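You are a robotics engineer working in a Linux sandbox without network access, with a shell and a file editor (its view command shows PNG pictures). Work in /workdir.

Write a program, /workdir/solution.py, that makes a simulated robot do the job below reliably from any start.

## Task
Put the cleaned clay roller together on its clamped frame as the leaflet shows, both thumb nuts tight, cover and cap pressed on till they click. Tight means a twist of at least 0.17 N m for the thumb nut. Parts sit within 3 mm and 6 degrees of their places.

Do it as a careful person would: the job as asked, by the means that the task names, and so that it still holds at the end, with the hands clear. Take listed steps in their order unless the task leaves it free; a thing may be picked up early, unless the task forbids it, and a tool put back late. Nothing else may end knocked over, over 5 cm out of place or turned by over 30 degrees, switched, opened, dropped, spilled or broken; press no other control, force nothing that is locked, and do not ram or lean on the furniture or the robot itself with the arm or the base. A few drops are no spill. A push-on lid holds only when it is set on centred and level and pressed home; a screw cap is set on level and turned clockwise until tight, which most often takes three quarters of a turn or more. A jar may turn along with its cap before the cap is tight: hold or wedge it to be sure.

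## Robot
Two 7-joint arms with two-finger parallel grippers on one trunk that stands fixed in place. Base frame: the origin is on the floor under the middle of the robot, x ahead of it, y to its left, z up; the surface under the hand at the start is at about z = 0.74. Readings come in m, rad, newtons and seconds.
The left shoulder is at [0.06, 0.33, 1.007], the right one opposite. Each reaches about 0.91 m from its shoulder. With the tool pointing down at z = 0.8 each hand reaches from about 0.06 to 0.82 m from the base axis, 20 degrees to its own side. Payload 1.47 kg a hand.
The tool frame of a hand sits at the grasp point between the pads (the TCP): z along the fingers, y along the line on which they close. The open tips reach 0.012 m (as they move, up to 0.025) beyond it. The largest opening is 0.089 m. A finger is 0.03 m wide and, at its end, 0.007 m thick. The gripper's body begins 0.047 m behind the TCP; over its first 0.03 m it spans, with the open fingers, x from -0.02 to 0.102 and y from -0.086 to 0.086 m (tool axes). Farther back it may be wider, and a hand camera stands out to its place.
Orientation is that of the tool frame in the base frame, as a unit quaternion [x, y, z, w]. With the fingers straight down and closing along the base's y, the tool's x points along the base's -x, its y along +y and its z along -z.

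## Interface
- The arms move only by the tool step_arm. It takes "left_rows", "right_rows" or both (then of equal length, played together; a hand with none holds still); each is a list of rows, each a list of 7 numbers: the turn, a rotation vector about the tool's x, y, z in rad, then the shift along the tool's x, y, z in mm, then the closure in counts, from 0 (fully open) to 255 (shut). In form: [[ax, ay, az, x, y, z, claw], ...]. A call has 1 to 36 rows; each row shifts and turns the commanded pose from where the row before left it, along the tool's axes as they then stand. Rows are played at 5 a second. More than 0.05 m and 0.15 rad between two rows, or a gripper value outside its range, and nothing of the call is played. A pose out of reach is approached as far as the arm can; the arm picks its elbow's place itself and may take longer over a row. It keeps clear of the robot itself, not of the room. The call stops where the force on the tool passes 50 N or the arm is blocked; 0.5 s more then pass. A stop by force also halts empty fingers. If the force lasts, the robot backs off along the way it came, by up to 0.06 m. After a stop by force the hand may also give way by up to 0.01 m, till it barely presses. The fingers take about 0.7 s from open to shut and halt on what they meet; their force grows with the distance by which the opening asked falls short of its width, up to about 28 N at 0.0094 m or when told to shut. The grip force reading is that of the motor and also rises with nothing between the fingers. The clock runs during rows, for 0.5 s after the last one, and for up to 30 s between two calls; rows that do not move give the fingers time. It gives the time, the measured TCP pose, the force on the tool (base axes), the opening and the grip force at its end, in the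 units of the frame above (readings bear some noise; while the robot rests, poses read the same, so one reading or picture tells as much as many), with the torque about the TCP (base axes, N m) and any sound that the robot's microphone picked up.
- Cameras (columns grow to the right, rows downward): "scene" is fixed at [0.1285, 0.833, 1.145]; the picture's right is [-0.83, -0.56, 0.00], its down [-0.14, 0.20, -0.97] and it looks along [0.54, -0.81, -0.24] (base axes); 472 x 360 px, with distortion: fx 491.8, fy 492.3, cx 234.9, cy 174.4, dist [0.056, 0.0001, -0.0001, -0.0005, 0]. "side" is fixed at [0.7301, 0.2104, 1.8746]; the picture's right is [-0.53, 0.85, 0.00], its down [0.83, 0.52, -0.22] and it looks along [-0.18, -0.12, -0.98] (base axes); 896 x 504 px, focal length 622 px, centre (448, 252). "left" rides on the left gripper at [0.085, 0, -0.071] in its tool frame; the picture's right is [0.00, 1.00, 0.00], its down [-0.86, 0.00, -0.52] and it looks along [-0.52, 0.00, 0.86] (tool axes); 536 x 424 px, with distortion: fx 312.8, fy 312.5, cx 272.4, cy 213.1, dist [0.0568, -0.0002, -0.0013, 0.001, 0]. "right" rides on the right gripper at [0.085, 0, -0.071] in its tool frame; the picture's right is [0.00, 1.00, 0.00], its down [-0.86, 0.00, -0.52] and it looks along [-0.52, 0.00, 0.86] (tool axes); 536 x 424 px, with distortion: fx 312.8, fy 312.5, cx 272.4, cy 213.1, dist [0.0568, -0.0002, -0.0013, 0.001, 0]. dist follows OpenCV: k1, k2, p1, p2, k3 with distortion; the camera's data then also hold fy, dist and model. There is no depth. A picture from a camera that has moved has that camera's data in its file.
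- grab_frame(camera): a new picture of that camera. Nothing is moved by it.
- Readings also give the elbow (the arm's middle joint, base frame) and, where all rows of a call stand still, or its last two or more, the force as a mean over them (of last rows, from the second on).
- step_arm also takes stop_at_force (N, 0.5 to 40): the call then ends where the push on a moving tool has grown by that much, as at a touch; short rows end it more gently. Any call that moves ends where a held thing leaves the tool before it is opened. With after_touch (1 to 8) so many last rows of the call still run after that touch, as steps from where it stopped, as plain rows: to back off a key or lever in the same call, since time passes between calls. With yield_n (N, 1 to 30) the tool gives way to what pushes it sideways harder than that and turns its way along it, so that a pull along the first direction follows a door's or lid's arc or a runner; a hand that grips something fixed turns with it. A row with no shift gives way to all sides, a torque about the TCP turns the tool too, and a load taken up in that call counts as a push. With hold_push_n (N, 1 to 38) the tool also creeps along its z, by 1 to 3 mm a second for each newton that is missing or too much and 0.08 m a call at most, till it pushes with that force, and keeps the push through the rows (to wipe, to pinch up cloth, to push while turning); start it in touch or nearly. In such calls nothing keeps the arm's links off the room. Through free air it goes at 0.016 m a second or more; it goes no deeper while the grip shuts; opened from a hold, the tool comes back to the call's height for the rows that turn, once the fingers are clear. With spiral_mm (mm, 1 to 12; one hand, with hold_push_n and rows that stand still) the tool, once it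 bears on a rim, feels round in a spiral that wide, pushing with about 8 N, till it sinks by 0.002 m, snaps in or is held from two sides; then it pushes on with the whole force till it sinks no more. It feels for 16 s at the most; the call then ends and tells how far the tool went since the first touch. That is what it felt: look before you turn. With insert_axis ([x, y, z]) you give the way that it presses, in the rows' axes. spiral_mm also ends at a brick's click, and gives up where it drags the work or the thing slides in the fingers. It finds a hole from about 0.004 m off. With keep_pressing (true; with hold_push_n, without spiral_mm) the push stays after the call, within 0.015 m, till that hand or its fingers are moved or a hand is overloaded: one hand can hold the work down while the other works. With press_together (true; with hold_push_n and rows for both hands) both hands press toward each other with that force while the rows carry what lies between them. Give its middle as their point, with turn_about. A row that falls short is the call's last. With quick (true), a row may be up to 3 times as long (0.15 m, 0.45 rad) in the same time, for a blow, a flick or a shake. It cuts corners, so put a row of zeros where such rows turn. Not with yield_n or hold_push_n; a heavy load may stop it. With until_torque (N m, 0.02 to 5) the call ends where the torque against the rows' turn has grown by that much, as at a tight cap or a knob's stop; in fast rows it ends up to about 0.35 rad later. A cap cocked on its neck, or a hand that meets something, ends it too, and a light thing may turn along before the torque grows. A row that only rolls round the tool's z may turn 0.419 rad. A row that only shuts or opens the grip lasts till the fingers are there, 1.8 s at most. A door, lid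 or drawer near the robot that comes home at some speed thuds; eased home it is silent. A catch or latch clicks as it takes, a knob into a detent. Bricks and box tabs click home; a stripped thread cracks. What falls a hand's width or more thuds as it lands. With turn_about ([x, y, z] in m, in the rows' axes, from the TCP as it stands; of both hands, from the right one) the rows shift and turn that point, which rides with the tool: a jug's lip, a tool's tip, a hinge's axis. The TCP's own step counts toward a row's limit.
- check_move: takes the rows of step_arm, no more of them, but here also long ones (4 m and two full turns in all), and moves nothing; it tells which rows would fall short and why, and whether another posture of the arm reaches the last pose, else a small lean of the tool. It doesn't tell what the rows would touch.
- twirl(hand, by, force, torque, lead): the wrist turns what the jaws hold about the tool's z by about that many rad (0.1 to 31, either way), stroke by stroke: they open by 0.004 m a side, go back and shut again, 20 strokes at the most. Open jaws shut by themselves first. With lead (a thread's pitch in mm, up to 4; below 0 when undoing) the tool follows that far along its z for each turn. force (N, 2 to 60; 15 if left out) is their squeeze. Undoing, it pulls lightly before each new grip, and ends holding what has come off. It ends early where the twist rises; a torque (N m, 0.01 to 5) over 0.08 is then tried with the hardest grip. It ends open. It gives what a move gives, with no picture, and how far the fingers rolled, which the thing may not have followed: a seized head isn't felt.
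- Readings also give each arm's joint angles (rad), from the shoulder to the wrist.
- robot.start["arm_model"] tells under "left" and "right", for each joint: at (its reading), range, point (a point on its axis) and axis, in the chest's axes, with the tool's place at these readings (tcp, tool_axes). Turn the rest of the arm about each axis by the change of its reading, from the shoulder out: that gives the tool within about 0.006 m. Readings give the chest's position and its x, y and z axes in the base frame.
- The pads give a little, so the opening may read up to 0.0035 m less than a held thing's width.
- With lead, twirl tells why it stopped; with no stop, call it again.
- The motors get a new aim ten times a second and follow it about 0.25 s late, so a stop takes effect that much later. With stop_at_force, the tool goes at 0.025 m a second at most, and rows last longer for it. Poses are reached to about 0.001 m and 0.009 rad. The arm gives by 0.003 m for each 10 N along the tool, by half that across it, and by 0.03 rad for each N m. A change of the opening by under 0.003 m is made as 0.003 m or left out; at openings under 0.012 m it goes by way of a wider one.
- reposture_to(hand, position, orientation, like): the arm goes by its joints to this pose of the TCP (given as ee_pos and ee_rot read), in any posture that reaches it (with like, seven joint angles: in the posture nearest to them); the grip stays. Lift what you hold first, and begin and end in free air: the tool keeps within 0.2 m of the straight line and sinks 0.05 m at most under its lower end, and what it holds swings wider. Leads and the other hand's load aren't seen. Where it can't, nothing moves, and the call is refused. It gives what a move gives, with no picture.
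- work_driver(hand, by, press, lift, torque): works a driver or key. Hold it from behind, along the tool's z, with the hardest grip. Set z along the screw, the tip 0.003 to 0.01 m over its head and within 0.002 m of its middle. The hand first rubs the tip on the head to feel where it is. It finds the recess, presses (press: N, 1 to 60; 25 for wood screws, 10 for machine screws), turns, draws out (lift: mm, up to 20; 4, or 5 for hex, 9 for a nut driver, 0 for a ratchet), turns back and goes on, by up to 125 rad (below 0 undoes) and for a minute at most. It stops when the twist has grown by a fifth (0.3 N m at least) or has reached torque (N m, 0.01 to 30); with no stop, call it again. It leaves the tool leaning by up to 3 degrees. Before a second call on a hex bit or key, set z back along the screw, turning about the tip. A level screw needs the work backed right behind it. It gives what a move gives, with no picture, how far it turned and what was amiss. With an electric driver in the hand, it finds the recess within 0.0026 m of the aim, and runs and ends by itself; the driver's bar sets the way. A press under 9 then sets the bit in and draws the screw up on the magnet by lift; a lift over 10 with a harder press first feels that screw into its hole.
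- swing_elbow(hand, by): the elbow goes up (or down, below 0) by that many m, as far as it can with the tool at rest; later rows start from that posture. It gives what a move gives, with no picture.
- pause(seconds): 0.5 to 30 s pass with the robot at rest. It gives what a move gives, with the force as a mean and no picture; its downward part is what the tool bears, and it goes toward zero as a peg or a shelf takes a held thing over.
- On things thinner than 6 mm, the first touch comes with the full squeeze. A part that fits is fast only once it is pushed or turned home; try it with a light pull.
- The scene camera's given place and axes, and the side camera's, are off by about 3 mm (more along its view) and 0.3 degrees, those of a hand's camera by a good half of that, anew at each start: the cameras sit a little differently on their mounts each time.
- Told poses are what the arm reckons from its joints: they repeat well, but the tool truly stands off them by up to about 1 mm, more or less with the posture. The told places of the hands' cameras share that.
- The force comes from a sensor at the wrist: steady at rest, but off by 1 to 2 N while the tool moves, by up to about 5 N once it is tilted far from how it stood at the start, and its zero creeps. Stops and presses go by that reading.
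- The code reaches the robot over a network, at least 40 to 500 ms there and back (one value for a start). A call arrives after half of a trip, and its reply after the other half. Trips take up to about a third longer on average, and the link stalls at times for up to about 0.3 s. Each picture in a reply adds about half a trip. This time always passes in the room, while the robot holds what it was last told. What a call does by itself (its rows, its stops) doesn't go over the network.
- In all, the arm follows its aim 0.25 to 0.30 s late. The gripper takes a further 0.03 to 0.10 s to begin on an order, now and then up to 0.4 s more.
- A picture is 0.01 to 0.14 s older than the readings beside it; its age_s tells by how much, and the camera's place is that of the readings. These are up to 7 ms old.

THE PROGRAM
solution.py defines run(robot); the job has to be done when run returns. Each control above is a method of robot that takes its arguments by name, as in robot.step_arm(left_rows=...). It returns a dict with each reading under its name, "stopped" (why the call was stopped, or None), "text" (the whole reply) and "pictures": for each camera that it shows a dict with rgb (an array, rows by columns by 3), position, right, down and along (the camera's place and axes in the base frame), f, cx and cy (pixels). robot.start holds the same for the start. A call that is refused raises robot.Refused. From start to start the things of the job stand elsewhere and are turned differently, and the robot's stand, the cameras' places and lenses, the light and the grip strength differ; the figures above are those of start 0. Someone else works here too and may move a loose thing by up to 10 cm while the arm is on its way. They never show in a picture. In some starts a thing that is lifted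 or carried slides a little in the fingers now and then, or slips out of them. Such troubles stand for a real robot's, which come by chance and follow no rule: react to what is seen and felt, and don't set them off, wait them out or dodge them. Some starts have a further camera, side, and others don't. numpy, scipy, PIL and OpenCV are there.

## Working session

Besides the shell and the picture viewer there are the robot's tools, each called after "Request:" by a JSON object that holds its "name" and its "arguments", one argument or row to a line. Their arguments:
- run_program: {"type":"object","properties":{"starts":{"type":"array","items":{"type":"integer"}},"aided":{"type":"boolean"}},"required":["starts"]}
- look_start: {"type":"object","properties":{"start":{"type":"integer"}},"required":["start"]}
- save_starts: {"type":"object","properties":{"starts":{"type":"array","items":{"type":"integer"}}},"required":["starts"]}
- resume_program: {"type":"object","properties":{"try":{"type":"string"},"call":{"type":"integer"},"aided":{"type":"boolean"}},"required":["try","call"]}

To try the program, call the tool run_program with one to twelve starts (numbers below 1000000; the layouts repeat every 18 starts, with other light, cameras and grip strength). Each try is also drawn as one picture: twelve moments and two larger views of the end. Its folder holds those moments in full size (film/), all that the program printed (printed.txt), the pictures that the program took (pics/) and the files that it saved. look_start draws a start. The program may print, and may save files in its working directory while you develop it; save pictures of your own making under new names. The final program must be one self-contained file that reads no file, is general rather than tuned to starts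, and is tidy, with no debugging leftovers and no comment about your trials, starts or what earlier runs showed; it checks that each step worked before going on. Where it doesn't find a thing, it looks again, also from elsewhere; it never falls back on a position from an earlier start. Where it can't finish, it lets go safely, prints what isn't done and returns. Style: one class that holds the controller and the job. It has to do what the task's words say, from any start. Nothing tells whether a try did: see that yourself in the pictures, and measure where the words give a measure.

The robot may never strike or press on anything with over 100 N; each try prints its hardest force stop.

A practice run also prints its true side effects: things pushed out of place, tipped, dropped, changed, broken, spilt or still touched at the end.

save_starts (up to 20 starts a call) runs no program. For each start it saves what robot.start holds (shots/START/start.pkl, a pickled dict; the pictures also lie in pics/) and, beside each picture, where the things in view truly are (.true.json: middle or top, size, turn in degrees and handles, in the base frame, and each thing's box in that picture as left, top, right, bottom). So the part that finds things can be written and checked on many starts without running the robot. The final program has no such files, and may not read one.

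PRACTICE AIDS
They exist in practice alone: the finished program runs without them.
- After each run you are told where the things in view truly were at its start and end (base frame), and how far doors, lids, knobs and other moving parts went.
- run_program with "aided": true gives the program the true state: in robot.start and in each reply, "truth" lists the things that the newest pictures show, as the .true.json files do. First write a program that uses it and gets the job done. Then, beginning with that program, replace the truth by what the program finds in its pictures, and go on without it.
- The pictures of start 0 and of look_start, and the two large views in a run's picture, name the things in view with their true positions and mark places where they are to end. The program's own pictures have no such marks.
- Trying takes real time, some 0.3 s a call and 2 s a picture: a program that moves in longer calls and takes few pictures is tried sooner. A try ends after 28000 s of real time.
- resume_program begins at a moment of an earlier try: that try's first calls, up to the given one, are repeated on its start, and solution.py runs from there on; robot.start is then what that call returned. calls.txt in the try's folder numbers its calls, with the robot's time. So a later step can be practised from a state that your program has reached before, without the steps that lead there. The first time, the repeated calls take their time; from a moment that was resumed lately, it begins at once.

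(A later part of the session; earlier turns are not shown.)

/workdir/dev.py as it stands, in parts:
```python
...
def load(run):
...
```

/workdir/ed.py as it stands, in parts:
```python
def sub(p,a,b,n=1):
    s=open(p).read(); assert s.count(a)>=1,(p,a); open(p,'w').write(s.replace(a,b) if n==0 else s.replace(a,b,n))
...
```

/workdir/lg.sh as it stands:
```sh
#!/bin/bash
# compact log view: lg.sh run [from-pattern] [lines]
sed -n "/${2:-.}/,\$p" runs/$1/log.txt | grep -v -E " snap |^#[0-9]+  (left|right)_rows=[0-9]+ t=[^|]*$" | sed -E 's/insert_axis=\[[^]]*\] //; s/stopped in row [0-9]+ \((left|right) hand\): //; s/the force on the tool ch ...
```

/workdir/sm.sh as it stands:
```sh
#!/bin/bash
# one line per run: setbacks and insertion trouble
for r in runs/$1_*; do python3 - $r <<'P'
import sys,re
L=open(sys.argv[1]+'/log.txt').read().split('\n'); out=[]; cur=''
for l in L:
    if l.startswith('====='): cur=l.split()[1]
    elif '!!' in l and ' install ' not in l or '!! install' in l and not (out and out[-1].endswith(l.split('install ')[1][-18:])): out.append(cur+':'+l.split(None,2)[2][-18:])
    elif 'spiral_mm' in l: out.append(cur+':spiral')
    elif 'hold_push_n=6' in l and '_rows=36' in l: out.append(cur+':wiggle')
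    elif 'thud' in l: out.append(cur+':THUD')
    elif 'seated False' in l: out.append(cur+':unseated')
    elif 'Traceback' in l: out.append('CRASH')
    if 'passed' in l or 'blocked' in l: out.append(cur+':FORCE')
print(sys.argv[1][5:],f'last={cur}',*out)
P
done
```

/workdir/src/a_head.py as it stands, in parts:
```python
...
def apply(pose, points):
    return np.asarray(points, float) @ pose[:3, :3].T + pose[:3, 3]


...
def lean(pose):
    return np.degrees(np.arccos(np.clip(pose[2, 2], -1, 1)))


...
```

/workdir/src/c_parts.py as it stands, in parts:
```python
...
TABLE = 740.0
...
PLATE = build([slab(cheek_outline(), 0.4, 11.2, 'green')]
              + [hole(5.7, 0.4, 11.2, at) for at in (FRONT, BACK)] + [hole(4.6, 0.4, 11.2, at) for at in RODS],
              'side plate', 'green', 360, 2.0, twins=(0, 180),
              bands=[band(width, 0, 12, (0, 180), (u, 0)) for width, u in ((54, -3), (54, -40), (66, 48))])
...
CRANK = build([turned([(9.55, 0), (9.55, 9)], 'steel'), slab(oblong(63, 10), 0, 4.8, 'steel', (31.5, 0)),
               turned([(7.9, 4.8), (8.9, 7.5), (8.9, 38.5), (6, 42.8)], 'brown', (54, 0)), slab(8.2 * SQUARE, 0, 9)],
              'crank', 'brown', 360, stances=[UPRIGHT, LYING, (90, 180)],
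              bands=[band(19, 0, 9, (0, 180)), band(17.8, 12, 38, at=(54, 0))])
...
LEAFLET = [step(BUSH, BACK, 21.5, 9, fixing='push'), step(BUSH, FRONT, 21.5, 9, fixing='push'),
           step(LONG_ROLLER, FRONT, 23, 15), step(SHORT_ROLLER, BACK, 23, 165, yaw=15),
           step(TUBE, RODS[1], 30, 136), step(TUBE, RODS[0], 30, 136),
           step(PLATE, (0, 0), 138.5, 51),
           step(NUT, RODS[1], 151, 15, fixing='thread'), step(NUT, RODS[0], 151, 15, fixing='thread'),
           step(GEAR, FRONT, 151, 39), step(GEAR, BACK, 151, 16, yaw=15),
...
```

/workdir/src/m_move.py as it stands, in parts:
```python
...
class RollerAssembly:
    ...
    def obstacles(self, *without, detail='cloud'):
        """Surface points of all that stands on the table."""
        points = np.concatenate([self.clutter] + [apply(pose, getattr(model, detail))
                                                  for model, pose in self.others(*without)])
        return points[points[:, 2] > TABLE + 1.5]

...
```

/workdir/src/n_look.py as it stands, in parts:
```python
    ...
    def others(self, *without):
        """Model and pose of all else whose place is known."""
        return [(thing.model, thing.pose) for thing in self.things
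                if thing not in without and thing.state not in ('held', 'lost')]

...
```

```bash
cd /workdir; grep -n "stopped on its way" runs/019_start53/log.txt; n=$(grep -n "stopped on its way" runs/019_start53/log.txt | head -1 | cut -d: -f1); sed -n "$((n-22)),$((n+32))p" runs/019_start53/log.txt | grep -v weigh | cut -c1-420
```

```text
461:  !! pick the arm was stopped on its way
468:  !! pick the arm was stopped on its way
#276  left_rows=36 t=671.0 [538.9 113.9 894.5] F [0.3, 0.0, -0.7] T [0.02, 0.06, -0.01] w 34.7 q [8, 15, 19, 112, -8, 53, 49]
#277  left_rows=10 t=674.0 [538.  114.6 883.5] F [-0.1, -0.2, -0.5] T [0.04, 0.0, 0.0] w 34.7
#278 snap 54 left thumb nut
#280  left_rows=25 t=681.2 [528.2 175.2 871.9] F [-0.1, -0.1, -0.7] T [0.0, -0.01, 0.01] w 34.7 q [-2, 3, 15, 137, 61, 28, 81]
#281 snap 55 left thumb nut
  scrutiny thumb nut certain [558.23 125.25 747.95] ERR [ 0.23  0.25 -0.05] yaw 0.0 lean 0.3 true tilt 0 foot 0 47s
===== 7 thumb nut certain t 681.2 adv 10 03:07
  plan left 3.4 final w 24.5 tilt [0, 0] yaw [-90, -90] tip [0.  0.  4.6] 0s
#282  left_rows=1 t=699.7 [528.2 175.1 871.9] F [-0.2, 0.0, -0.8] T [-0.02, -0.02, 0.0] w 34.7
#284  left_rows=36 t=708.4 [554.8 130.4 891.2] F [-0.1, -0.4, -0.7] T [0.06, 0.0, -0.01] w 34.7 q [-3, 16, 25, 112, -6, 50, -41]
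#285  left_rows=16 t=713.2 [563.7 124.  846.6] F [-14.0, 7.5, 33.1] T [-0.16, -2.45, 0.34] w 33.6 q [-1, 21, 25, 114, -16, 42, -56]
  !! pick the arm was stopped on its way
===== 7 thumb nut certain t 713.2 adv 11 03:08
  plan left 3.4 final w 24.5 tilt [0, 0] yaw [90, -90] tip [-0.  -0.   4.6] 0s
#286  left_rows=6 t=715.6 [562.2 124.2 849.6] F [-7.3, 2.8, 16.3] T [-0.09, -1.25, 0.23] w 32.9
#287  left_rows=1 t=716.8 [562.2 124.2 849.6] F [-7.4, 2.8, 16.4] T [-0.07, -1.27, 0.21] w 32.9
#289  left_rows=36 t=725.5 [558.  125.7 884. ] F [-0.1, -0.1, -1.0] T [0.03, 0.01, -0.02] w 32.9 q [21, 20, 2, 105, 0, 58, 106]
#290  left_rows=10 t=727.9 [555.9 126.2 854.4] F [-0.5, 0.2, -0.4] T [0.0, -0.03, -0.01] w 32.4 | stops so far: 1, the hardest at 50 N stopped in row 8 (left hand): the force on the tool passed its limit at 50 N (the readings are from after the stop); the commanded pose is now the measured one
  !! pick the arm was stopped on its way
===== 7 thumb nut certain t 727.9 adv 12 03:08
  plan right 6.0 stop [ 467.5 -145.5  740. ] lean [0] w 24.5 tilt [0, 0] yaw [-180, -105] tip [-10.    0.    4.6] 1s
#291  right_rows=1 t=730.1 [ 430.1 -620.4 1061.3] F [-0.2, -0.2, -0.2] T [0.04, 0.03, -0.02] w 33.6 | stops so far: 1, the hardest at 50 N
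#293  left_rows=24 t=736.5 [ 430.8  619.3 1060.9] F [0.0, -0.2, -0.7] T [0.03, 0.02, -0.02] w 32.9 q [-9, -2, -29, 103, -1, 78, 1] | stops so far: 1, the hardest at 50 N
#295  right_rows=36 t=745.1 [525.8 -17.1 870.8] F [0.0, 0.1, -0.6] T [0.01, 0.04, -0.01] w 33.6 q [17, 24, 19, 103, -9, 54, -105] | stops so far: 1, the hardest at 50 N
#296  right_rows=16 t=749.4 [547.9 125.  825.2] F [-0.3, -0.2, -0.3] T [0.04, 0.0, 0.0] w 33.6 q [28, 50, 23, 70, -19, 63, -127] | stops so far: 1, the hardest at 50 N
#297 snap 56 right thumb nut
  recheck ERR [-0.05  0.5  -0.06] yaw 0.0 lean 0.3 true tilt 0 foot 0
#298  right_rows=8 stop_at_force=7 t=752.9 [547.8 125.2 794.4] F [-0.1, 0.3, -0.6] T [-0.03, 0.03, -0.02] w 33.6 | stops so far: 1, the hardest at 50 N
#299 snap 57 right thumb nut
      examine 0.43 [558.42 125.75 748.02] yaw 0 lean 0
      examine 0.43 [558.26 125.68 748.03] yaw 0 lean 0
      examine 0.09 [580.21 184.28 759.51] yaw 0 lean 0
      examine 0.12 [592.77 200.21 748.  ] yaw -0 lean 0
      examine 0.20 [562.56 126.18 748.04] yaw -0 lean 180
      examine 0.20 [562.71 125.9  748.04] yaw -0 lean 180
      examine 0.13 [560.97 125.98 748.01] yaw -0 lean 180
      examine 0.07 [593.5  108.98 759.5 ] yaw 0 lean 180
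      examine 0.28 [566.11 125.31 752.43] yaw -92 lean 77
      examine 0.32 [558.78 125.36 752.28] yaw -100 lean 81
      examine 0.25 [558.25 124.06 752.37] yaw -131 lean 80
      examine 0.26 [558.49 126.99 752.35] yaw -69 lean 80
      examine 0.29 [559.62 125.7  751.1 ] yaw -90 lean 50
```

```bash
cd /workdir; cat ed.py; cat > /tmp/e.py <<'P'
from ed import *
sub(m,'''        """Surface points of all that stands on the table."""
        points = np.concatenate([self.clutter] + [apply(pose, getattr(model, detail))
                                                  for model, pose in self.others(*without)])
''','''        """Surface points of all that stands on the table. Hands come from above, so what overhangs fills all below."""
        points = [self.clutter]
        for model, pose in self.others(*without):
            points.append(apply(pose, getattr(model, detail)))
            if model in (PLATE, CRANK):
                points += [apply(pose, model.coarse) - drop * Z for drop in np.arange(12, pose[2, 3] - TABLE, 12)]
        points = np.concatenate(points)
''')
P
PYTHONPATH=. python3 /tmp/e.py; ./sm.sh 019 | cut -c1-600; cat runs/019_start39/printed.txt | tail -20
```

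```text
def sub(p,a,b,n=1):
    s=open(p).read(); assert s.count(a)>=1,(p,a); open(p,'w').write(s.replace(a,b) if n==0 else s.replace(a,b,n))
def between(p,a,b,new):
    s=open(p).read(); i=s.index(a); j=s.index(b,i+1) if b else len(s); open(p,'w').write(s[:i]+new+s[j:])
c='src/c_parts.py'; d='src/d_hand.py'; e='src/e_see.py'; f='src/f_find.py'; m='src/m_move.py'; h='src/p_handle.py'; n='src/n_look.py'; o='src/o_plan.py'; q='src/q_job.py'
019_start37 last=13 0:THUD 0:it has slipped out 0:it has slipped out 7:THUD 7:it has slipped out 7:it has slipped out 8:it has slipped out 8:it has slipped out 10:THUD 10:it has slipped out 10:it has slipped out 11:it has slipped out 11:it has slipped out 12:it has slipped out 12:it has slipped out 13:it has slipped out 13:it has slipped out
019_start39 last=13 0:THUD 0:it has slipped out 0:it has slipped out 1:it has slipped out 1:it has slipped out 3:spiral 4:spiral 7:it has slipped out 7:it has slipped out 7:it has slipped out 7:it has slipped out 7:THUD 7:it has slipped out 7:it has slipped out 7:k does not show it 8:it has slipped out 8:it has slipped out 8: where it was seen 8: where it was seen 9:THUD 9:it has slipped out 9:it has slipped out 9:spiral 10: where it was seen 10: where it was seen 11:it has slipped out 11:it has slipped out 12:THUD 12:it has slipped out 12:it has slipped out 12:k does not show it 12:it has sli
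019_start40 last=13 8:it has slipped out 8:it has slipped out 9:it has slipped out 9:it has slipped out 13:THUD 13:it has slipped out 13:it has slipped out
019_start41 last=11 7:THUD 7:it has slipped out 7:it has slipped out 9:spiral 9:wiggle 10:spiral 11:THUD 11:it has slipped out 11:it has slipped out 11:spiral 11:wiggle 11:spiral 11:wiggle 11:spiral 11:wiggle 11:spiral 11:wiggle 11:spiral 11:wiggle 11:spiral 11:wiggle 11:it does not go in 11:spiral 11:wiggle 11:spiral 11:wiggle 11:spiral 11:wiggle 11:spiral 11:wiggle 11:spiral 11:wiggle 11:spiral 11:wiggle 11:it does not go in 11:it has slipped out 11:it has slipped out 11:spiral 11:wiggle 11:spiral 11:wiggle 11:spiral 11:wiggle 11:spiral 11:wiggle 11:spiral 11:wiggle 11:spiral 11:wiggle 11:it
019_start43 last=2 0: where it was seen 0: where it was seen 2:it has slipped out 2:it has slipped out 2:it does not go in 2:spiral 2:k does not show it 2:k does not show it 2:k does not show it 2:k does not show it 2:k does not show it 2:k does not show it
019_start49 last=3 3:THUD 3:it has slipped out 3:it has slipped out 3:none 3:it is out of reach 3:it is out of reach 3:k does not show it 3:spiral 3:wiggle 3:spiral 3:wiggle 3:spiral 3:wiggle 3:spiral 3:wiggle 3:unseated 3:ot seem to be home 3:k does not show it 3:k does not show it 3:it does not go in 3:k does not show it 3:spiral 3:wiggle 3:spiral 3:wiggle 3:no way leads there 3:no way leads there 3:none 3:it is out of reach 3:it is out of reach
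019_start50 last=3 1:spiral 2:it has slipped out 2:it has slipped out 2:k does not show it 2:k does not show it 2:none 2:it is out of reach 2:it is out of reach 2:k does not show it 2:k does not show it 2:none 2:it is out of reach 2:it is out of reach 2:k does not show it 2:k does not show it 3:it has slipped out 3:it has slipped out 3:k does not show it 3:k does not show it 3:k does not show it 3:k does not show it 3:k does not show it 3:k does not show it 3:k does not show it 3:k does not show it 3:k does not show it
019_start51 last=6 3:spiral 3:unseated 3:ot seem to be home 4:it has slipped out 4:it has slipped out 6:it has slipped out 6:it has slipped out 6:spiral
019_start52 last=6 2:it has slipped out 2:it has slipped out 2:spiral 2:wiggle 2:unseated 2:ot seem to be home 2:k does not show it 2:it does not go in 3:THUD 3:it has slipped out 3:it has slipped out 3:k does not show it 3:none 3:it is out of reach 3:it is out of reach 3:spiral 3:it does not go in 3:k does not show it 3:none 3:it is out of reach 3:it is out of reach 3:none 3:it is out of reach 3:it is out of reach 3:none 3:it is out of reach 3:it is out of reach 3:k does not show it 3:spiral 3:spiral 3:it does not go in 3:spiral 3:wiggle 3:spiral 3:wiggle 3:THUD 5:it has slipped out 5:it has 
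019_start53 last=8 6:spiral 7:THUD 7:it has slipped out 7:it has slipped out 7:stopped on its way 7:FORCE 7:stopped on its way 8:it has slipped out 8:it has slipped out 8:k does not show it 8:none 8:it is out of reach 8:it is out of reach 8:k does not show it 8:none 8:it is out of reach 8:it is out of reach 8:k does not show it 8:k does not show it 8:none 8:it is out of reach 8:it is out of reach 8:k does not show it 8:k does not show it 8:k does not show it 8:k does not show it 8:k does not show it 8:k does not show it 8:k does not show it 8:k does not show it 8:k does not show it 8:k does no
The bush needs another try: it has slipped out.
The bush needs another try: it has slipped out.
The thumb nut needs another try: it has slipped out.
The thumb nut needs another try: it has slipped out.
The thumb nut needs another try: it has slipped out.
The thumb nut needs another try: a closer look does not show it.
The thumb nut needs another try: it has slipped out.
The thumb nut needs another try: it is not where it was seen.
The gear needs another try: it has slipped out.
The gear needs another try: it is not where it was seen.
The cover needs another try: it has slipped out.
The crank needs another try: it has slipped out.
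The crank needs another try: a closer look does not show it.
The crank needs another try: it has slipped out.
The cap needs another try: it has slipped out.
The clay roller is put together.
```

View /workdir/runs/019_start39/film.png

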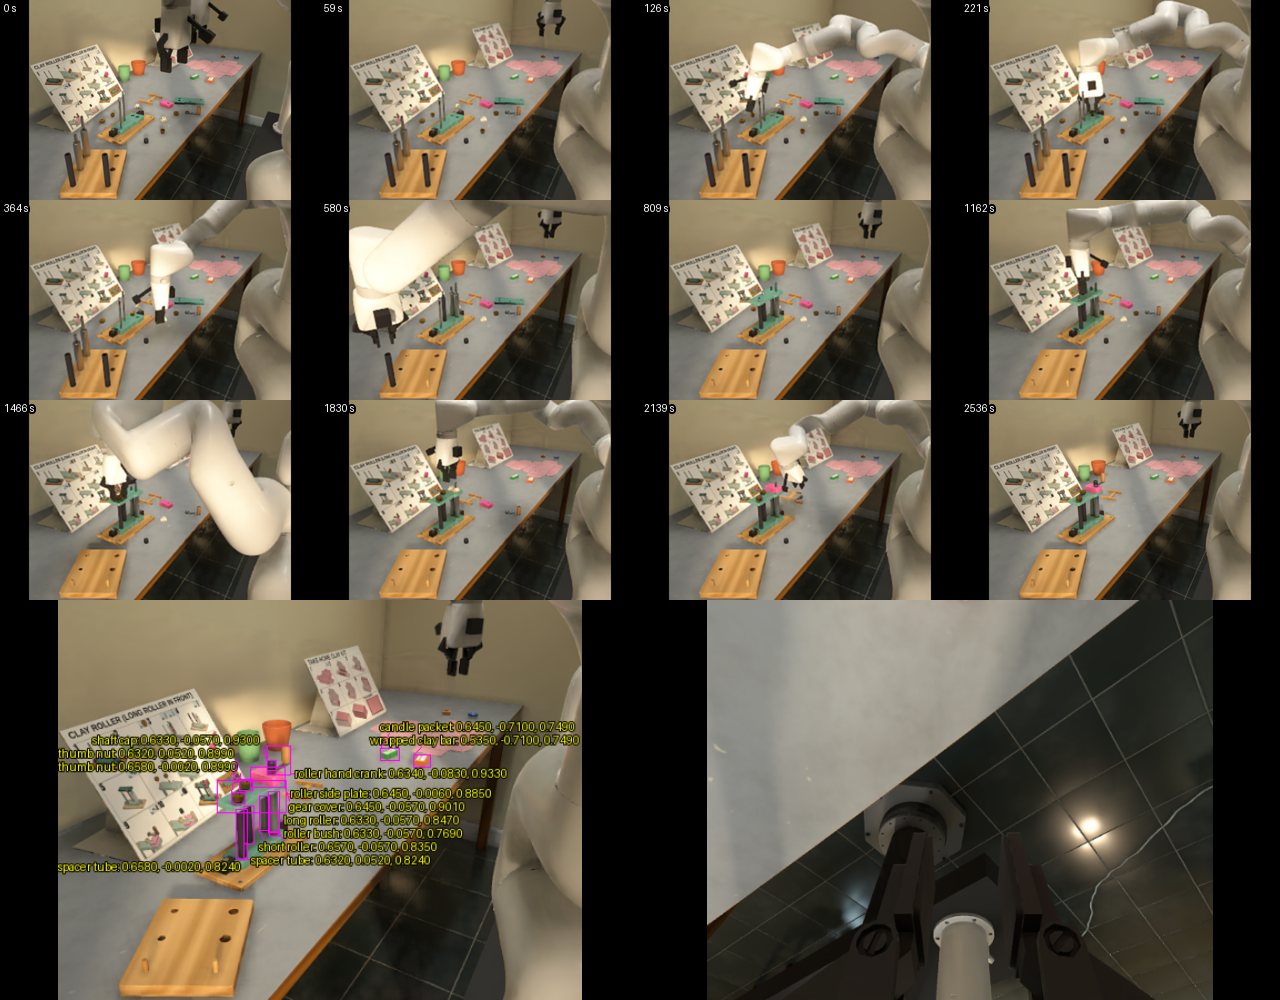

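```bash
cd /workdir; ./lg.sh 019_start39 "===== 12" 400 | grep -v -E "weigh|examine|fit " | cut -c1-220 | head -70; tail -3 /tmp/mo0.log; ps aux | grep mk_mo | head
```

```text
===== 12 crank seen t 1966.9 adv 33 03:36
 plan right 2.9 final w 19.0 tilt [0, 0] yaw [16, 90] tip [0. 0. 2.] 0s
 recheck ERR [ 0.48 -0.25 0.36] yaw 0.1 lean 0.1 true tilt 0 foot 0
#698 r8 saf=7 t=1981.0 [ 484.2 -250.7 791.8] F [-1.1, 0.3, 0.5] w 28.4
 recheck ERR [ 0.86 -0.1 0.35] yaw 0.2 lean 0.1 true tilt 0 foot 0
#703 r10 saf=7.0 t=1989.8 [ 484. -250.2 767.4] F [-1.2, 0.2, 0.4] w 28.4
 lower left 0.5
 inhand ERR [ 0.45 -0.37 -0.3 ] yaw 0.1 lean 0.9 true tilt 0 foot 0
 INJECT drop at [620.4 -70.61 980.11]
#708 r17 t=1998.7 [628.7 -57.3 993.1] F [-1.1, 0.0, 0.5] w 35.6 q [15, 34, 16, 68, -8, 80, -59] | heard: thud
 !! inspect_load it has slipped out
 !! carry it has slipped out
 !! install it has slipped out
===== 12 crank lost t 2007.2 adv 34 03:37
 found crank [ 614.61 -135.82 760.24] ERR [-13.98 187.18 17.77] yaw -87.8 lean 79.1 true tilt 90 foot -1 52s
 !! scrutinise a closer look does not show it
===== 12 crank lost t 2077.4 adv 35 03:38
 found crank [ 674.72 -327.38 750.33] ERR [-0.74 0.29 0.43] yaw 0.2 lean 92.3 true tilt 90 foot -1 34s
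 scrutiny crank certain [ 653.95 -301.37 750.06] ERR [-0.05 -0.37 1.06] yaw -0.4 lean 86.9 true tilt 90 foot -1 36s
===== 12 crank certain t 2145.2 adv 36 03:39
 plan right 13.8 stop [ 491.48 -200.73 743.22] lean [20] w 17.8 tilt [27, 40] yaw [1, -135] tip [54. -1.4 20. ] 2s
 recheck ERR [-0.76 -0.11 1.04] yaw -0.4 lean 86.9 true tilt 90 foot -1
#765 r8 saf=7 t=2166.5 [ 644.1 -272.4 797.2] F [-0.9, 0.4, 0.4] w 26.8
 recheck ERR [-0.75 -0.04 1.02] yaw -0.4 lean 86.9 true tilt 90 foot -1
#769 r10 saf=7.0 t=2174.1 [ 643.5 -272.2 772. ] F [-1.0, 0.4, 0.5] w 26.8
 lower left -0.2
 inhand ERR [-1.02 -0.16 1.02] yaw 0.6 lean 85.7 true tilt 90 foot -1
#774 r35 t=2184.6 [ 532.6 -247.9 838. ] F [-0.7, 0.5, 0.6] w 0.0 q [-18, 6, 27, 141, 87, 17, 50] | the held thing left the tool
 !! inspect_load it has slipped out
 !! carry it has slipped out
===== 12 crank lost t 2190.1 adv 37 03:40
 found crank [ 450.67 -281.72 759.17] ERR [0.04 0.58 5.05] yaw 0.1 lean 91.7 true tilt 90 foot -1 13s
 scrutiny crank certain [ 484.38 -288.21 748.76] ERR [ 0.38 -0.21 -0.24] yaw 0.1 lean 89.8 true tilt 90 foot -1 36s
===== 12 crank certain t 2230.7 adv 38 03:41
 plan right 11.8 stop [483.83 -19.77 742.07] lean [13] w 17.8 tilt [15, 62] yaw [41, 0] tip [54. 2.4 24.4] 2s
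 recheck ERR [ 0.18 -0.12 -0.25] yaw 0.1 lean 89.8 true tilt 90 foot -1
#797 r8 saf=7 t=2251.5 [ 508.8 -303.1 795.2] F [-0.9, 0.2, 0.4] w 28.0
 recheck ERR [ 0.2 -0.15 -0.27] yaw 0.1 lean 89.7 true tilt 90 foot -1
#801 r10 saf=7.0 t=2258.0 [ 508.4 -302.5 770.9] F [-0.9, 0.1, 0.6] w 28.0
 lower left 0.8
 inhand ERR [-0.15 -0.37 -0.48] yaw 0.1 lean 89.8 true tilt 90 foot -1
 inhand ERR [ 0.1 0.26 -1.08] yaw 0.4 lean 12.3 true tilt 13 foot 46
#812 r11 saf=4 t=2278.8 [470.5 -73.8 775.9] F [-0.6, -0.4, 3.2] w 18.0
 lower left 1.8
===== 12 crank doubtful t 2282.6 adv 39 03:42
 scrutiny crank certain [483.33 -46.42 761.31] ERR [ 0.33 -0.42 0.31] yaw 0.0 lean 0.2 true tilt 0 foot 0 35s
===== 12 crank certain t 2307.4 adv 40 03:42
 plan right 3.0 final w 19.0 tilt [0, 0] yaw [-88, -90] tip [-0. 0. 2.] 0s
 recheck ERR [ 0.43 -0.5 0.3 ] yaw -0.0 lean 0.3 true tilt 0 foot 0
#830 r8 saf=7 t=2334.3 [482.4 -20.4 791.9] F [-0.7, 0.2, 0.3] w 27.6
 recheck ERR [ 0.41 -0.35 0.33] yaw 0.0 lean 0.3 true tilt 0 foot 0
#836 r10 saf=7.0 t=2343.9 [482. -19.3 767. ] F [-1.0, 0.2, 0.3] w 27.6
 lower left 0.2
 inhand ERR [ 0.33 -0.24 -0.97] yaw 0.3 lean 0.2 true tilt 0 foot 0
 inhand ERR [ 0.09 -0.05 -0.29] yaw -0.2 lean 0.3 true tilt 1 foot 211
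#850 r12 saf=7.0 t=2367.0 [632.2 -56.5 937.6] F [-0.6, 0.2, 0.7] w 19.2 | TOUCH
 lower left 7.8
 seated True [ 0.54 -0.01 0.15] [ 51.18 -11.95 171.77] yaw 0.2 lean 0.5 ERR [ 0.33 -0.77 -0.16] yaw 0.1 lean 0.6 true tilt 1 foot 171
===== 13 cap seen t 2370.8 adv 41 03:43
 plan right 1.4 final w 18 tilt [0, 0] yaw [165, 90] tip [ 0. -0. 4.] 0s
 recheck ERR [-0.75 0.4 0.41] yaw 0.0 lean 0.3 true tilt 0 foot 0
#859 r8 saf=7 t=2389.6 [517.2 46. 793.6] F [-1.0, -0.1, 0.4] w 26.4
 recheck ERR [-0.63 0.39 0.41] yaw 0.0 lean 0.3 true tilt 0 foot 0
#863 r10 saf=7.0 t=2396.0 [517.3 44.9 769.4] F [-0.8, -0.1, 0.4] w 26.4
 lower left 0.4
 inhand ERR [-0.14 -0.48 -0.8 ] yaw 0.0 lean 0.5 true tilt 0 foot 0
 INJECT drop at [541.36 24.6 851.43]
 !! inspect_load it has slipped out
 !! carry it has slipped out
 !! install it has slipped out
agent     9324  0.0  0.0   4320  2636 ?        S    04:25   0:00 grep mk_mo
```

```bash
cd /workdir; cat > /tmp/t.py <<'P'
import pickle,numpy as np
S=pickle.load(open('runs/019_start39/shots.pkl','rb')); last=None
for i,s in enumerate(S):
    for t in s['truth'] or []:
        if 'rest' in t['name']:
            c=np.round(np.array(t['centre'])*1000)
            if last is None or np.abs(c-last).max()>2: print(i,s['tag'],s['st']['clock'],t['name'],c,t['size'],t['yaw'],t['tilt']); last=c
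print({t['name'] for s in S for t in s['truth'] or []})
P
python3 /tmp/t.py; grep -n -E "snap (15[0-9]|16[0-9]|17[0-9]|18[0-9]) " runs/019_start39/log.txt | head -50 | tr '\n' ' '
```

```text
5  66.6 cheek rest [ 710. -285.  746.] [0.1, 0.08, 0.012] -90.0 0
142 crank 2010.3 cheek rest [ 734. -330.  746.] [0.1, 0.08, 0.012] -80.0 0
{'candle packet', 'cheek rest', 'roller bush', 'long roller', 'spacer tube', 'gear cover', 'wrapped clay bar', 'shaft cap', 'roller gear', 'thumb nut', 'roller parts board', 'roller hand crank', 'short roller', 'roller leaflet', 'roller side plate'}
1365:#746 snap 150 right crank 1367:#749 snap 151 right crank 1371:#753 snap 152 right crank 1374:#757 snap 153 right crank 1376:#760 snap 154 right crank 1393:#764 snap 155 right crank 1409:#766 snap 156 right crank 1429:#771 snap 157 right crank 1441:#781 snap 158 right crank 1445:#785 snap 159 right crank 1448:#789 snap 160 right crank 1450:#792 snap 161 right crank 1467:#796 snap 162 right crank 1471:#798 snap 163 right crank 1481:#805 snap 164 right crank 1486:#809 snap 165 right crank 1498:#817 snap 166 right crank 1501:#821 snap 167 right crank 1503:#824 snap 168 right crank 1521:#829 snap 169 right crank 1525:#831 snap 170 right crank 1539:#842 snap 171 right crank 1544:#846 snap 172 right crank 1556:#853 snap 173 right crank 1567:#858 snap 174 right cap 1573:#860 snap 175 right cap 1587:#869 snap 176 right cap 1604:#884 snap 177 left cap 1608:#889 snap 178 right cap 1611:#893 snap 179 right cap 1613:#896 snap 180 right cap 1630:#900 snap 181 right cap 1634:#902 snap 182 right cap 1643:#908 snap 183 right cap 1649:#913 snap 184 right cap 1663:#922 snap 185 right cap 
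```

```bash
cd /workdir; cat > /tmp/t.py <<'P'
import pickle,numpy as np
S=pickle.load(open('runs/019_start39/shots.pkl','rb')); last=None
print([(i,s['tag'],round(s['st']['clock']),np.round(np.array(t['centre'][:2])*1000).tolist()) for i,s in enumerate(S) for t in s['truth'] or [] if 'rest' in t['name'] and i<145])
P
python3 /tmp/t.py; ./lg.sh 019_start39 "===== 6" 40 | grep -v -E "weigh|examine|fit " | cut -c1-220 | head -22
```

```text
[(5, '', 67, [710.0, -285.0]), (6, '', 70, [710.0, -285.0]), (7, '', 74, [710.0, -285.0]), (8, '', 78, [710.0, -285.0]), (10, 'bush', 119, [710.0, -285.0]), (11, 'bush', 122, [710.0, -285.0]), (12, 'bush', 130, [710.0, -285.0]), (13, 'bush', 148, [710.0, -285.0]), (14, 'bush', 153, [710.0, -285.0]), (15, 'bush', 164, [710.0, -285.0]), (16, 'bush', 168, [710.0, -285.0]), (17, 'bush', 188, [710.0, -285.0]), (18, 'bush', 194, [710.0, -285.0]), (19, 'bush', 209, [710.0, -285.0]), (20, 'bush', 216, [710.0, -285.0]), (21, 'bush', 230, [710.0, -285.0]), (22, 'bush', 252, [710.0, -285.0]), (23, 'bush', 255, [710.0, -285.0]), (24, 'bush', 268, [710.0, -285.0]), (25, 'bush', 300, [710.0, -285.0]), (26, 'bush', 312, [710.0, -285.0]), (27, 'bush', 322, [710.0, -285.0]), (28, 'bush', 329, [710.0, -285.0]), (29, 'bush', 349, [710.0, -285.0]), (30, 'bush', 352, [710.0, -285.0]), (31, 'bush', 361, [710.0, -285.0]), (32, 'bush', 368, [710.0, -285.0]), (33, 'bush', 380, [710.0, -285.0]), (37, 'long roller', 420, [710.0, -285.0]), (38, 'long roller', 429, [710.0, -285.0]), (43, 'short roller', 498, [710.0, -285.0]), (54, 'side plate', 630, [710.0, -285.0]), (55, 'side plate', 634, [710.0, -285.0]), (56, 'side plate', 646, [710.0, -285.0]), (59, 'thumb nut', 685, [710.0, -285.0]), (60, 'thumb nut', 688, [710.0, -285.0]), (61, 'thumb nut', 694, [710.0, -285.0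]), (63, 'thumb nut', 722, [710.0, -285.0]), (64, 'thumb nut', 726, [710.0, -285.0]), (65, 'thumb nut', 738, [710.0, -285.0]), (66, 'thumb nut', 766, [710.0, -285.0]), (67, 'thumb nut', 770, [710.0, -285.0]), (68, 'thumb nut', 787, [710.0, -285.0]), (69, 'thumb nut', 798, [710.0, -285.0]), (71, 'thumb nut', 835, [710.0, -285.0]), (72, 'thumb nut', 845, [710.0, -285.0]), (73, 'thumb nut', 849, [710.0, -285.0]), (74, 'thumb nut', 865, [710.0, -285.0]), (75, 'thumb nut', 868, [710.0, -285.0]), (76, 'thumb nut', 879, [710.0, -285.0]), (77, 'thumb nut', 901, [710.0, -285.0]), (78, 'thumb nut', 911, [710.0, -285.0]), (79, 'thumb nut', 919, [710.0, -285.0]), (80, 'thumb nut', 929, [710.0, -285.0]), (81, 'thumb nut', 953, [710.0, -285.0]), (82, 'thumb nut', 962, [710.0, -285.0]), (83, 'thumb nut', 973, [710.0, -285.0]), (84, 'thumb nut', 988, [710.0, -285.0]), (85, 'thumb nut', 1012, [710.0, -285.0]), (86, 'thumb nut', 1015, [710.0, -285.0]), (87, 'thumb nut', 1022, [710.0, -285.0]), (90, 'thumb nut', 1205, [710.0, -285.0]), (91, 'thumb nut', 1208, [710.0, -285.0]), (92, 'thumb nut', 1225, [710.0, -285.0]), (93, 'thumb nut', 1254, [710.0, -285.0]), (94, 'thumb nut', 1265, [710.0, -285.0]), (95, 'thumb nut', 1277, [710.0, -285.0]), (96, 'thumb nut', 1283, [710.0, -285.0]), (97, 'thumb nut', 1312, [710.0, -285.0]), (98, 'thumb nut', 1328, [710.0, -285.0]), (99, 'thumb nut', 1339, [710.0, -285.0]), (100, 'thumb nut', 1345, [710.0, -285.0]), (101, 'thumb nut', 1376, [710.0, -285.0]), (102, 'thumb nut', 1379, [710.0, -285.0]), (103, 'thumb nut', 1385, [710.0, -285.0]), (106, 'gear', 1578, [710.0, -285.0]), (107, 'gear', 1581, [710.0, -285.0]), (108, 'gear', 1594, [710.0, -285.0]), (109, 'gear', 1616, [710.0, -285.0]), (110, 'gear', 1626, [710.0, -285.0]), (111, 'gear', 1636, [710.0,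 -285.0]), (112, 'gear', 1651, [710.0, -285.0]), (113, 'gear', 1672, [710.0, -285.0]), (114, 'gear', 1676, [710.0, -285.0]), (115, 'gear', 1693, [710.0, -285.0]), (116, 'gear', 1710, [710.0, -285.0]), (117, 'gear', 1726, [710.0, -285.0]), (118, 'gear', 1740, [710.0, -285.0]), (119, 'gear', 1744, [710.0, -285.0]), (120, 'gear', 1756, [710.0, -285.0]), (121, 'gear', 1772, [710.0, -285.0]), (122, 'gear', 1791, [710.0, -285.0]), (123, 'gear', 1795, [710.0, -285.0]), (124, 'gear', 1809, [710.0, -285.0]), (125, 'gear', 1820, [710.0, -285.0]), (126, 'gear', 1830, [710.0, -285.0]), (127, 'cover', 1836, [710.0, -285.0]), (128, 'cover', 1839, [710.0, -285.0]), (129, 'cover', 1853, [710.0, -285.0]), (130, 'cover', 1873, [710.0, -285.0]), (131, 'cover', 1884, [710.0, -285.0]), (132, 'cover', 1895, [710.0, -285.0]), (133, 'cover', 1902, [710.0, -285.0]), (134, 'cover', 1929, [710.0, -285.0]), (135, 'cover', 1932, [710.0, -285.0]), (136, 'cover', 1940, [710.0, -285.0]), (137, 'cover', 1948, [710.0, -285.0]), (138, 'cover', 1967, [710.0, -285.0]), (139, 'crank', 1978, [710.0, -285.0]), (140, 'crank', 1981, [710.0, -285.0]), (141, 'crank', 1991, [710.0, -285.0]), (142, 'crank', 2010, [734.0, -330.0])]
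===== 6 side plate seen t 618.0 adv 10 03:08
 plan right 2.2 final w 54 tilt [0, 0] yaw [23, -90] tip [-3. 0. 2.] 0s
 recheck ERR [-0.62 -0.22 -0.25] yaw -0.1 lean 0.0 true tilt 0 foot 0
#271 r8 saf=7 t=633.8 [ 520.7 -365.5 788.6] F [-0.6, 0.3, 0.2] w 62.8
 recheck ERR [-0.86 -0.28 -0.31] yaw -0.1 lean 0.0 true tilt 0 foot 0
#277 r10 saf=7.0 t=643.7 [ 520.7 -365.1 763.7] F [-0.6, 0.3, 0.4] w 62.8
 lower left -0.1
 inhand ERR [-0.45 -0.03 -0.11] yaw -0.1 lean 0.3 true tilt 0 foot 0
 inhand ERR [ 0.18 -0.31 -0.13] yaw 0.3 lean 0.2 true tilt 0 foot 211
#285 r22 saf=7.0 t=663.4 [645.6 -3.6 903. ] F [-0.9, 0.2, -1.4] w 54.0 | TOUCH
 lower left 9.4
 seated True [-0.06 0.53 0.12] [ 0.61 1.07 138.2 ] yaw -0.2 lean 0.4 ERR [ 0.46 -0.3 -1.03] yaw -0.3 lean 0.4 true tilt 1 foot 138
===== 7 thumb nut seen t 667.2 adv 11 03:09
 plan left 10.0 stop [488.5 -43.5 740. ] lean [0] w 24.5 tilt [30, 30] yaw [-75, -75] tip [ 2.8 -10.3 12.1] 1s
 recheck ERR [ 0.01 0.25 -0.02] yaw 0.0 lean 0.2 true tilt 0 foot 0
#296 r8 saf=7 t=688.4 [763.5 23.3 798.7] F [-0.4, -0.2, -0.1] w 34.0
 recheck ERR [-0.15 0.51 0.01] yaw 0.0 lean 0.2 true tilt 0 foot 0
#299 r10 saf=7.0 t=693.3 [763.2 24. 774.1] F [-0.3, 0.4, -0.3] w 34.0
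 lower left 0.4
```

```bash
cd /workdir; for i in $(seq 56); do pgrep -f mk_mo.py >/dev/null || break; sleep 10; done; pgrep -f mk_mo.py; python3 -c "
import pickle
print([len(pickle.load(open(f'mo{k}.pkl','rb'))) for k in (0,1)])"; cat /tmp/mo0.log /tmp/mo1.log | tail
```

```text
[36, 36]
```

```bash
cd /workdir; cat dev.py | head -60; cat t_scr.py; cat > t_rank.py <<'P'
import pickle
from dev import *
C=[c for k in (0,1) for c in pickle.load(open(f'mo{k}.pkl','rb'))]
MODELS={s.model.name:s.model for s in LEAFLET}
def good(c,p):
    M=MODELS[c['model']]; t=c['truth']
    return np.linalg.norm(apply(p,M.centre)-np.array(t['centre'])*1000)<4 and abs(lean(p)-t['tilt'])<15
for base in (None,0,0.1,0.15,0.2,0.25,0.3):
  for pw in ((1,) if base is None else (0.25,0.5,1)):
    bad=[]
    for c in C:
        H=c['hyps']; top=max(h[0] for h in H)
        key=(lambda h:h[0]) if base is None else (lambda h:(h[0]-base)*h[2]**pw)
        h=max(H,key=key)
        if not good(c,h[1]): bad.append((c['run'][4:],c['adv'],c['model'],any(good(c,x[1]) for x in H)))
    print(base,pw,len(bad),bad if base in(None,0.25) else '')
P
OMP_NUM_THREADS=1 python3 t_rank.py
```

```text
import glob,pickle,os
_here=os.path.dirname(os.path.abspath(__file__))
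exec(''.join(open(f).read() for f in sorted(glob.glob(_here+'/src/*.py'))))
from PIL import Image, ImageDraw
from geo import tile
def told_cam(p):
    T=shift(*np.array(p['position'])*1000); T[:3,:3]=Rotation.from_matrix(np.array([p['right'],p['down'],p['along']]).T).as_matrix(); return T
def told_tool(st,h):
    T=shift(*np.array(st[h+'_ee_pos'])*1000); T[:3,:3]=Rotation.from_quat(st[h+'_ee_rot']).as_matrix(); return T
def loadshots(run,mounts=None):
    out=[]; P=pickle.load(open(f'{_here}/runs/{run}/shots.pkl','rb')); bias={}
    if mounts is None and os.path.exists(f'{_here}/runs/{run}/mounts.pkl'): mounts=pickle.load(open(f'{_here}/runs/{run}/mounts.pkl','rb'))
    for h in ('left','right'):
        d=[told_cam(p)[:3,3]-(told_tool(p['st'],h)@CAMERA_MOUNT)[:3,3] for p in P if p['hand']==h]
        if d: bias[h]=np.median(d,0)
    for p in P:
        h=p['hand']; tool=shift(*-bias[h])@told_cam(p)@inverse(CAMERA_MOUNT)
        s=make_shot(p,tool,p['st'][h+'_opening']*1000); s.pose=tool@(mounts[h] if mounts else CAMERA_MOUNT); s.hand=h; s.tag=p['tag']; s.raw=p['rgb']; s.st=p['st']; s.truth=p.get('truth'); out.append(s)
    return out
def overlay(shot,items,size=440,pad=1.15,gamma=0.75,label='',full=False,dots=True):
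    pts=[]
    for model,pose in items:
        p,d,_,o=in_sight(facing_edges,model,pose,shot,[(m,q) for m,q in items if q is not pose]); pts.append((project(shot,apply(pose,p)),o))
    allp=np.concatenate([p for p,_ in pts]) if pts else np.zeros((0,2))
    if full or len(allp)==0: c=np.array([268,212]); half=268
    else: c=(allp.min(0)+allp.max(0))/2; half=max((allp.max(0)-allp.min(0)).max()/2*pad+4,20)
    k=size/(2*half); A=np.array([[k,0,size/2-k*c[0]],[0,k,size/2-k*c[1]]])
    raw=shot.raw if hasattr(shot,'raw') else shot.rgb
    im=cv2.warpAffine((255*(raw/255.)**gamma).astype(np.uint8),A,(size,size),flags=cv2.INTER_CUBIC)
    if dots:
      for p,o in pts:
        for q,oo in zip(p@A[:,:2].T+A[:,2],o): cv2.circle(im,(int(q[0]*16),int(q[1]*16)),12,(0,255,0) if oo else (0,160,255),-1,cv2.LINE_AA,4)
    cv2.putText(im,label,(3,12),0,0.42,(255,255,0),1,cv2.LINE_AA)
    return im
NAMES={'roller bush':BUSH,'long roller':LONG_ROLLER,'short roller':SHORT_ROLLER,'spacer tube':TUBE,'roller side plate':PLATE,'thumb nut':NUT,'roller gear':GEAR,'gear cover':COVER,'roller hand crank':CRANK,'shaft cap':CAP,'roller parts board':BOARD}
def load(run):
    f=f'{_here}/runs/{run}/mounts.pkl'; S=loadshots(run)
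    if not os.path.exists(f):
        pickle.dump({h:calibrate([s for s in S[:10] if s.hand==h]) for h in HANDS},open(f,'wb')); S=loadshots(run)
    for h in HANDS:
        mid=map_points(TABLE)[57:200:2,200:400:2].reshape(-1,3)
        sh=np.concatenate([shades_of(sample(s.rgb,project(s,mid[in_view(s,mid)]))) for s in S[:10] if s.hand==h]); g=commonest_shade(sh,np.median(sh,0))
        for s in S:
            if s.hand==h: s.grey=commonest_shade(shades_of(sample(s.rgb,pixel_grid(s,6))),g)
    return S
def tpose(t):
    m=NAMES[t['name']]
    return shift(*np.array(t['centre'])*1000)@turn(Z,t['yaw'])@turn(X,180 if t['tilt']>170 else 0)@shift(*-m.centre)
def truths(s,m): return [t for t in s.truth or [] if NAMES.get(t['name']) is m]
from dev import *
import time,sys
_cache={}
def raw(run):
    if run not in _cache:
        _cache.clear(); _cache[run]=(pickle.load(open(f'/workdir/runs/{run}/shots.pkl','rb')),pickle.load(open(f'/workdir/runs/{run}/states.pkl','rb')))
    return _cache[run]
MODELS={m.name:m for m in (FRAME,BOARD,SHEET,*[s.model for s in LEAFLET])}
def shots_of(run,idx,st):
    P=raw(run)[0]; out=[]
    for i in idx:
        p=P[i]; h=p['hand']
        bias=np.median([told_cam(q)[:3,3]-(told_tool(q['st'],h)@CAMERA_MOUNT)[:3,3] for q in P[:40] if q['hand']==h],0)
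        tool=shift(*-bias)@told_cam(p)@inverse(CAMERA_MOUNT); s=make_shot(p,tool,p['st'][h+'_opening']*1000); s.pose=tool@st['mounts'][h]; s.hand=h; s.raw=p['rgb']; s.truth=p.get('truth')
        s.grey=commonest_shade(shades_of(sample(s.rgb,pixel_grid(s,6))),st['greys'][h]); out.append(s)
    return out
def case(run,adv):
    P,ST=raw(run); st=ST[adv]; end=ST[adv+1]['shot'] if adv+1<len(ST) else len(P)
    name,pose,state=st['things'][st['part']]
    others=[(MODELS[n],p) for k,(n,p,s) in enumerate(st['things']) if k!=st['part'] and s not in('lost','held')]
    return Record(model=MODELS[name],pose=pose,state=state,others=others,idx=list(range(st['shot'],end)),st=st,after=ST[min(adv+1,len(ST)-1)]['things'][st['part']][1],seat=st['things'][0][1]@LEAFLET[st['step']].seat)
None 1 3 [('start41', 15, 'cover', True), ('start1', 43, 'gear', True), ('start41', 17, 'cover', True)]
0 0.25 1 
0 0.5 1 
0 1 0 
0.1 0.25 1 
0.1 0.5 1 
0.1 1 1 
0.15 0.25 1 
0.15 0.5 1 
0.15 1 1 
0.2 0.25 1 
0.2 0.5 1 
0.2 1 1 
0.25 0.25 1 [('start1', 43, 'gear', True)]
0.25 0.5 1 [('start1', 43, 'gear', True)]
0.25 1 1 [('start1', 43, 'gear', True)]
0.3 0.25 2 
0.3 0.5 1 
0.3 1 1 
```

```bash
cd /workdir; cat >> t_rank.py <<'P'
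print()
for base,pw in ((0,0),(0,0.5),(0,0.75),(0,1),(0.1,0.5),(0.1,1),(0.2,1)):
    R=[]
    for c in C:
        H=c['hyps']; key=lambda h:(h[0]-base)*h[2]**pw
        g=max([h for h in H if good(c,h[1])],key=key,default=None); b=max([h for h in H if not good(c,h[1])],key=key,default=None)
        if g and b:
            # margin in credit units of the good one
            R.append((round(g[0]-(key(b)/g[2]**pw+base),3),c['model'][:5],c['run'][9:],c['adv']))
    print(base,pw,sorted(R)[:7])
P
OMP_NUM_THREADS=1 python3 t_rank.py | tail -8
```

```text
0 0 [(np.float64(-0.028), 'gear', '1', 43), (np.float64(-0.016), 'cover', '41', 15), (np.float64(-0.009), 'cover', '41', 17), (np.float64(0.07), 'cap', '40', 20), (np.float64(0.072), 'thumb', '3', 16), (np.float64(0.087), 'thumb', '39', 12), (np.float64(0.104), 'crank', '2', 15)]
0 0.5 [(np.float64(-0.003), 'gear', '1', 43), (np.float64(0.057), 'cover', '41', 15), (np.float64(0.063), 'cover', '41', 17), (np.float64(0.072), 'thumb', '3', 16), (np.float64(0.117), 'cap', '40', 20), (np.float64(0.117), 'cover', '39', 31), (np.float64(0.14), 'thumb', '40', 9)]
0 0.75 [(np.float64(-0.0), 'gear', '1', 43), (np.float64(0.072), 'thumb', '3', 16), (np.float64(0.088), 'cover', '39', 31), (np.float64(0.089), 'cover', '41', 15), (np.float64(0.096), 'cover', '41', 17), (np.float64(0.14), 'cap', '40', 20), (np.float64(0.144), 'thumb', '40', 9)]
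0 1 [(np.float64(0.003), 'gear', '1', 43), (np.float64(0.056), 'cover', '39', 31), (np.float64(0.072), 'thumb', '3', 16), (np.float64(0.113), 'cover', '37', 28), (np.float64(0.119), 'cover', '41', 15), (np.float64(0.125), 'cover', '41', 17), (np.float64(0.141), 'thumb', '37', 19)]
0.1 0.5 [(np.float64(-0.005), 'gear', '1', 43), (np.float64(0.042), 'cover', '41', 15), (np.float64(0.049), 'cover', '41', 17), (np.float64(0.072), 'thumb', '3', 16), (np.float64(0.108), 'cap', '40', 20), (np.float64(0.133), 'cover', '39', 31), (np.float64(0.134), 'thumb', '39', 12)]
0.1 1 [(np.float64(-0.0), 'gear', '1', 43), (np.float64(0.072), 'thumb', '3', 16), (np.float64(0.09), 'cover', '39', 31), (np.float64(0.091), 'cover', '41', 15), (np.float64(0.098), 'cover', '41', 17), (np.float64(0.142), 'cap', '40', 20), (np.float64(0.143), 'thumb', '40', 9)]
0.2 1 [(np.float64(-0.003), 'gear', '1', 43), (np.float64(0.064), 'cover', '41', 15), (np.float64(0.07), 'cover', '41', 17), (np.float64(0.072), 'thumb', '3', 16), (np.float64(0.124), 'cap', '40', 20), (np.float64(0.124), 'cover', '39', 31), (np.float64(0.138), 'thumb', '40', 9)]
```

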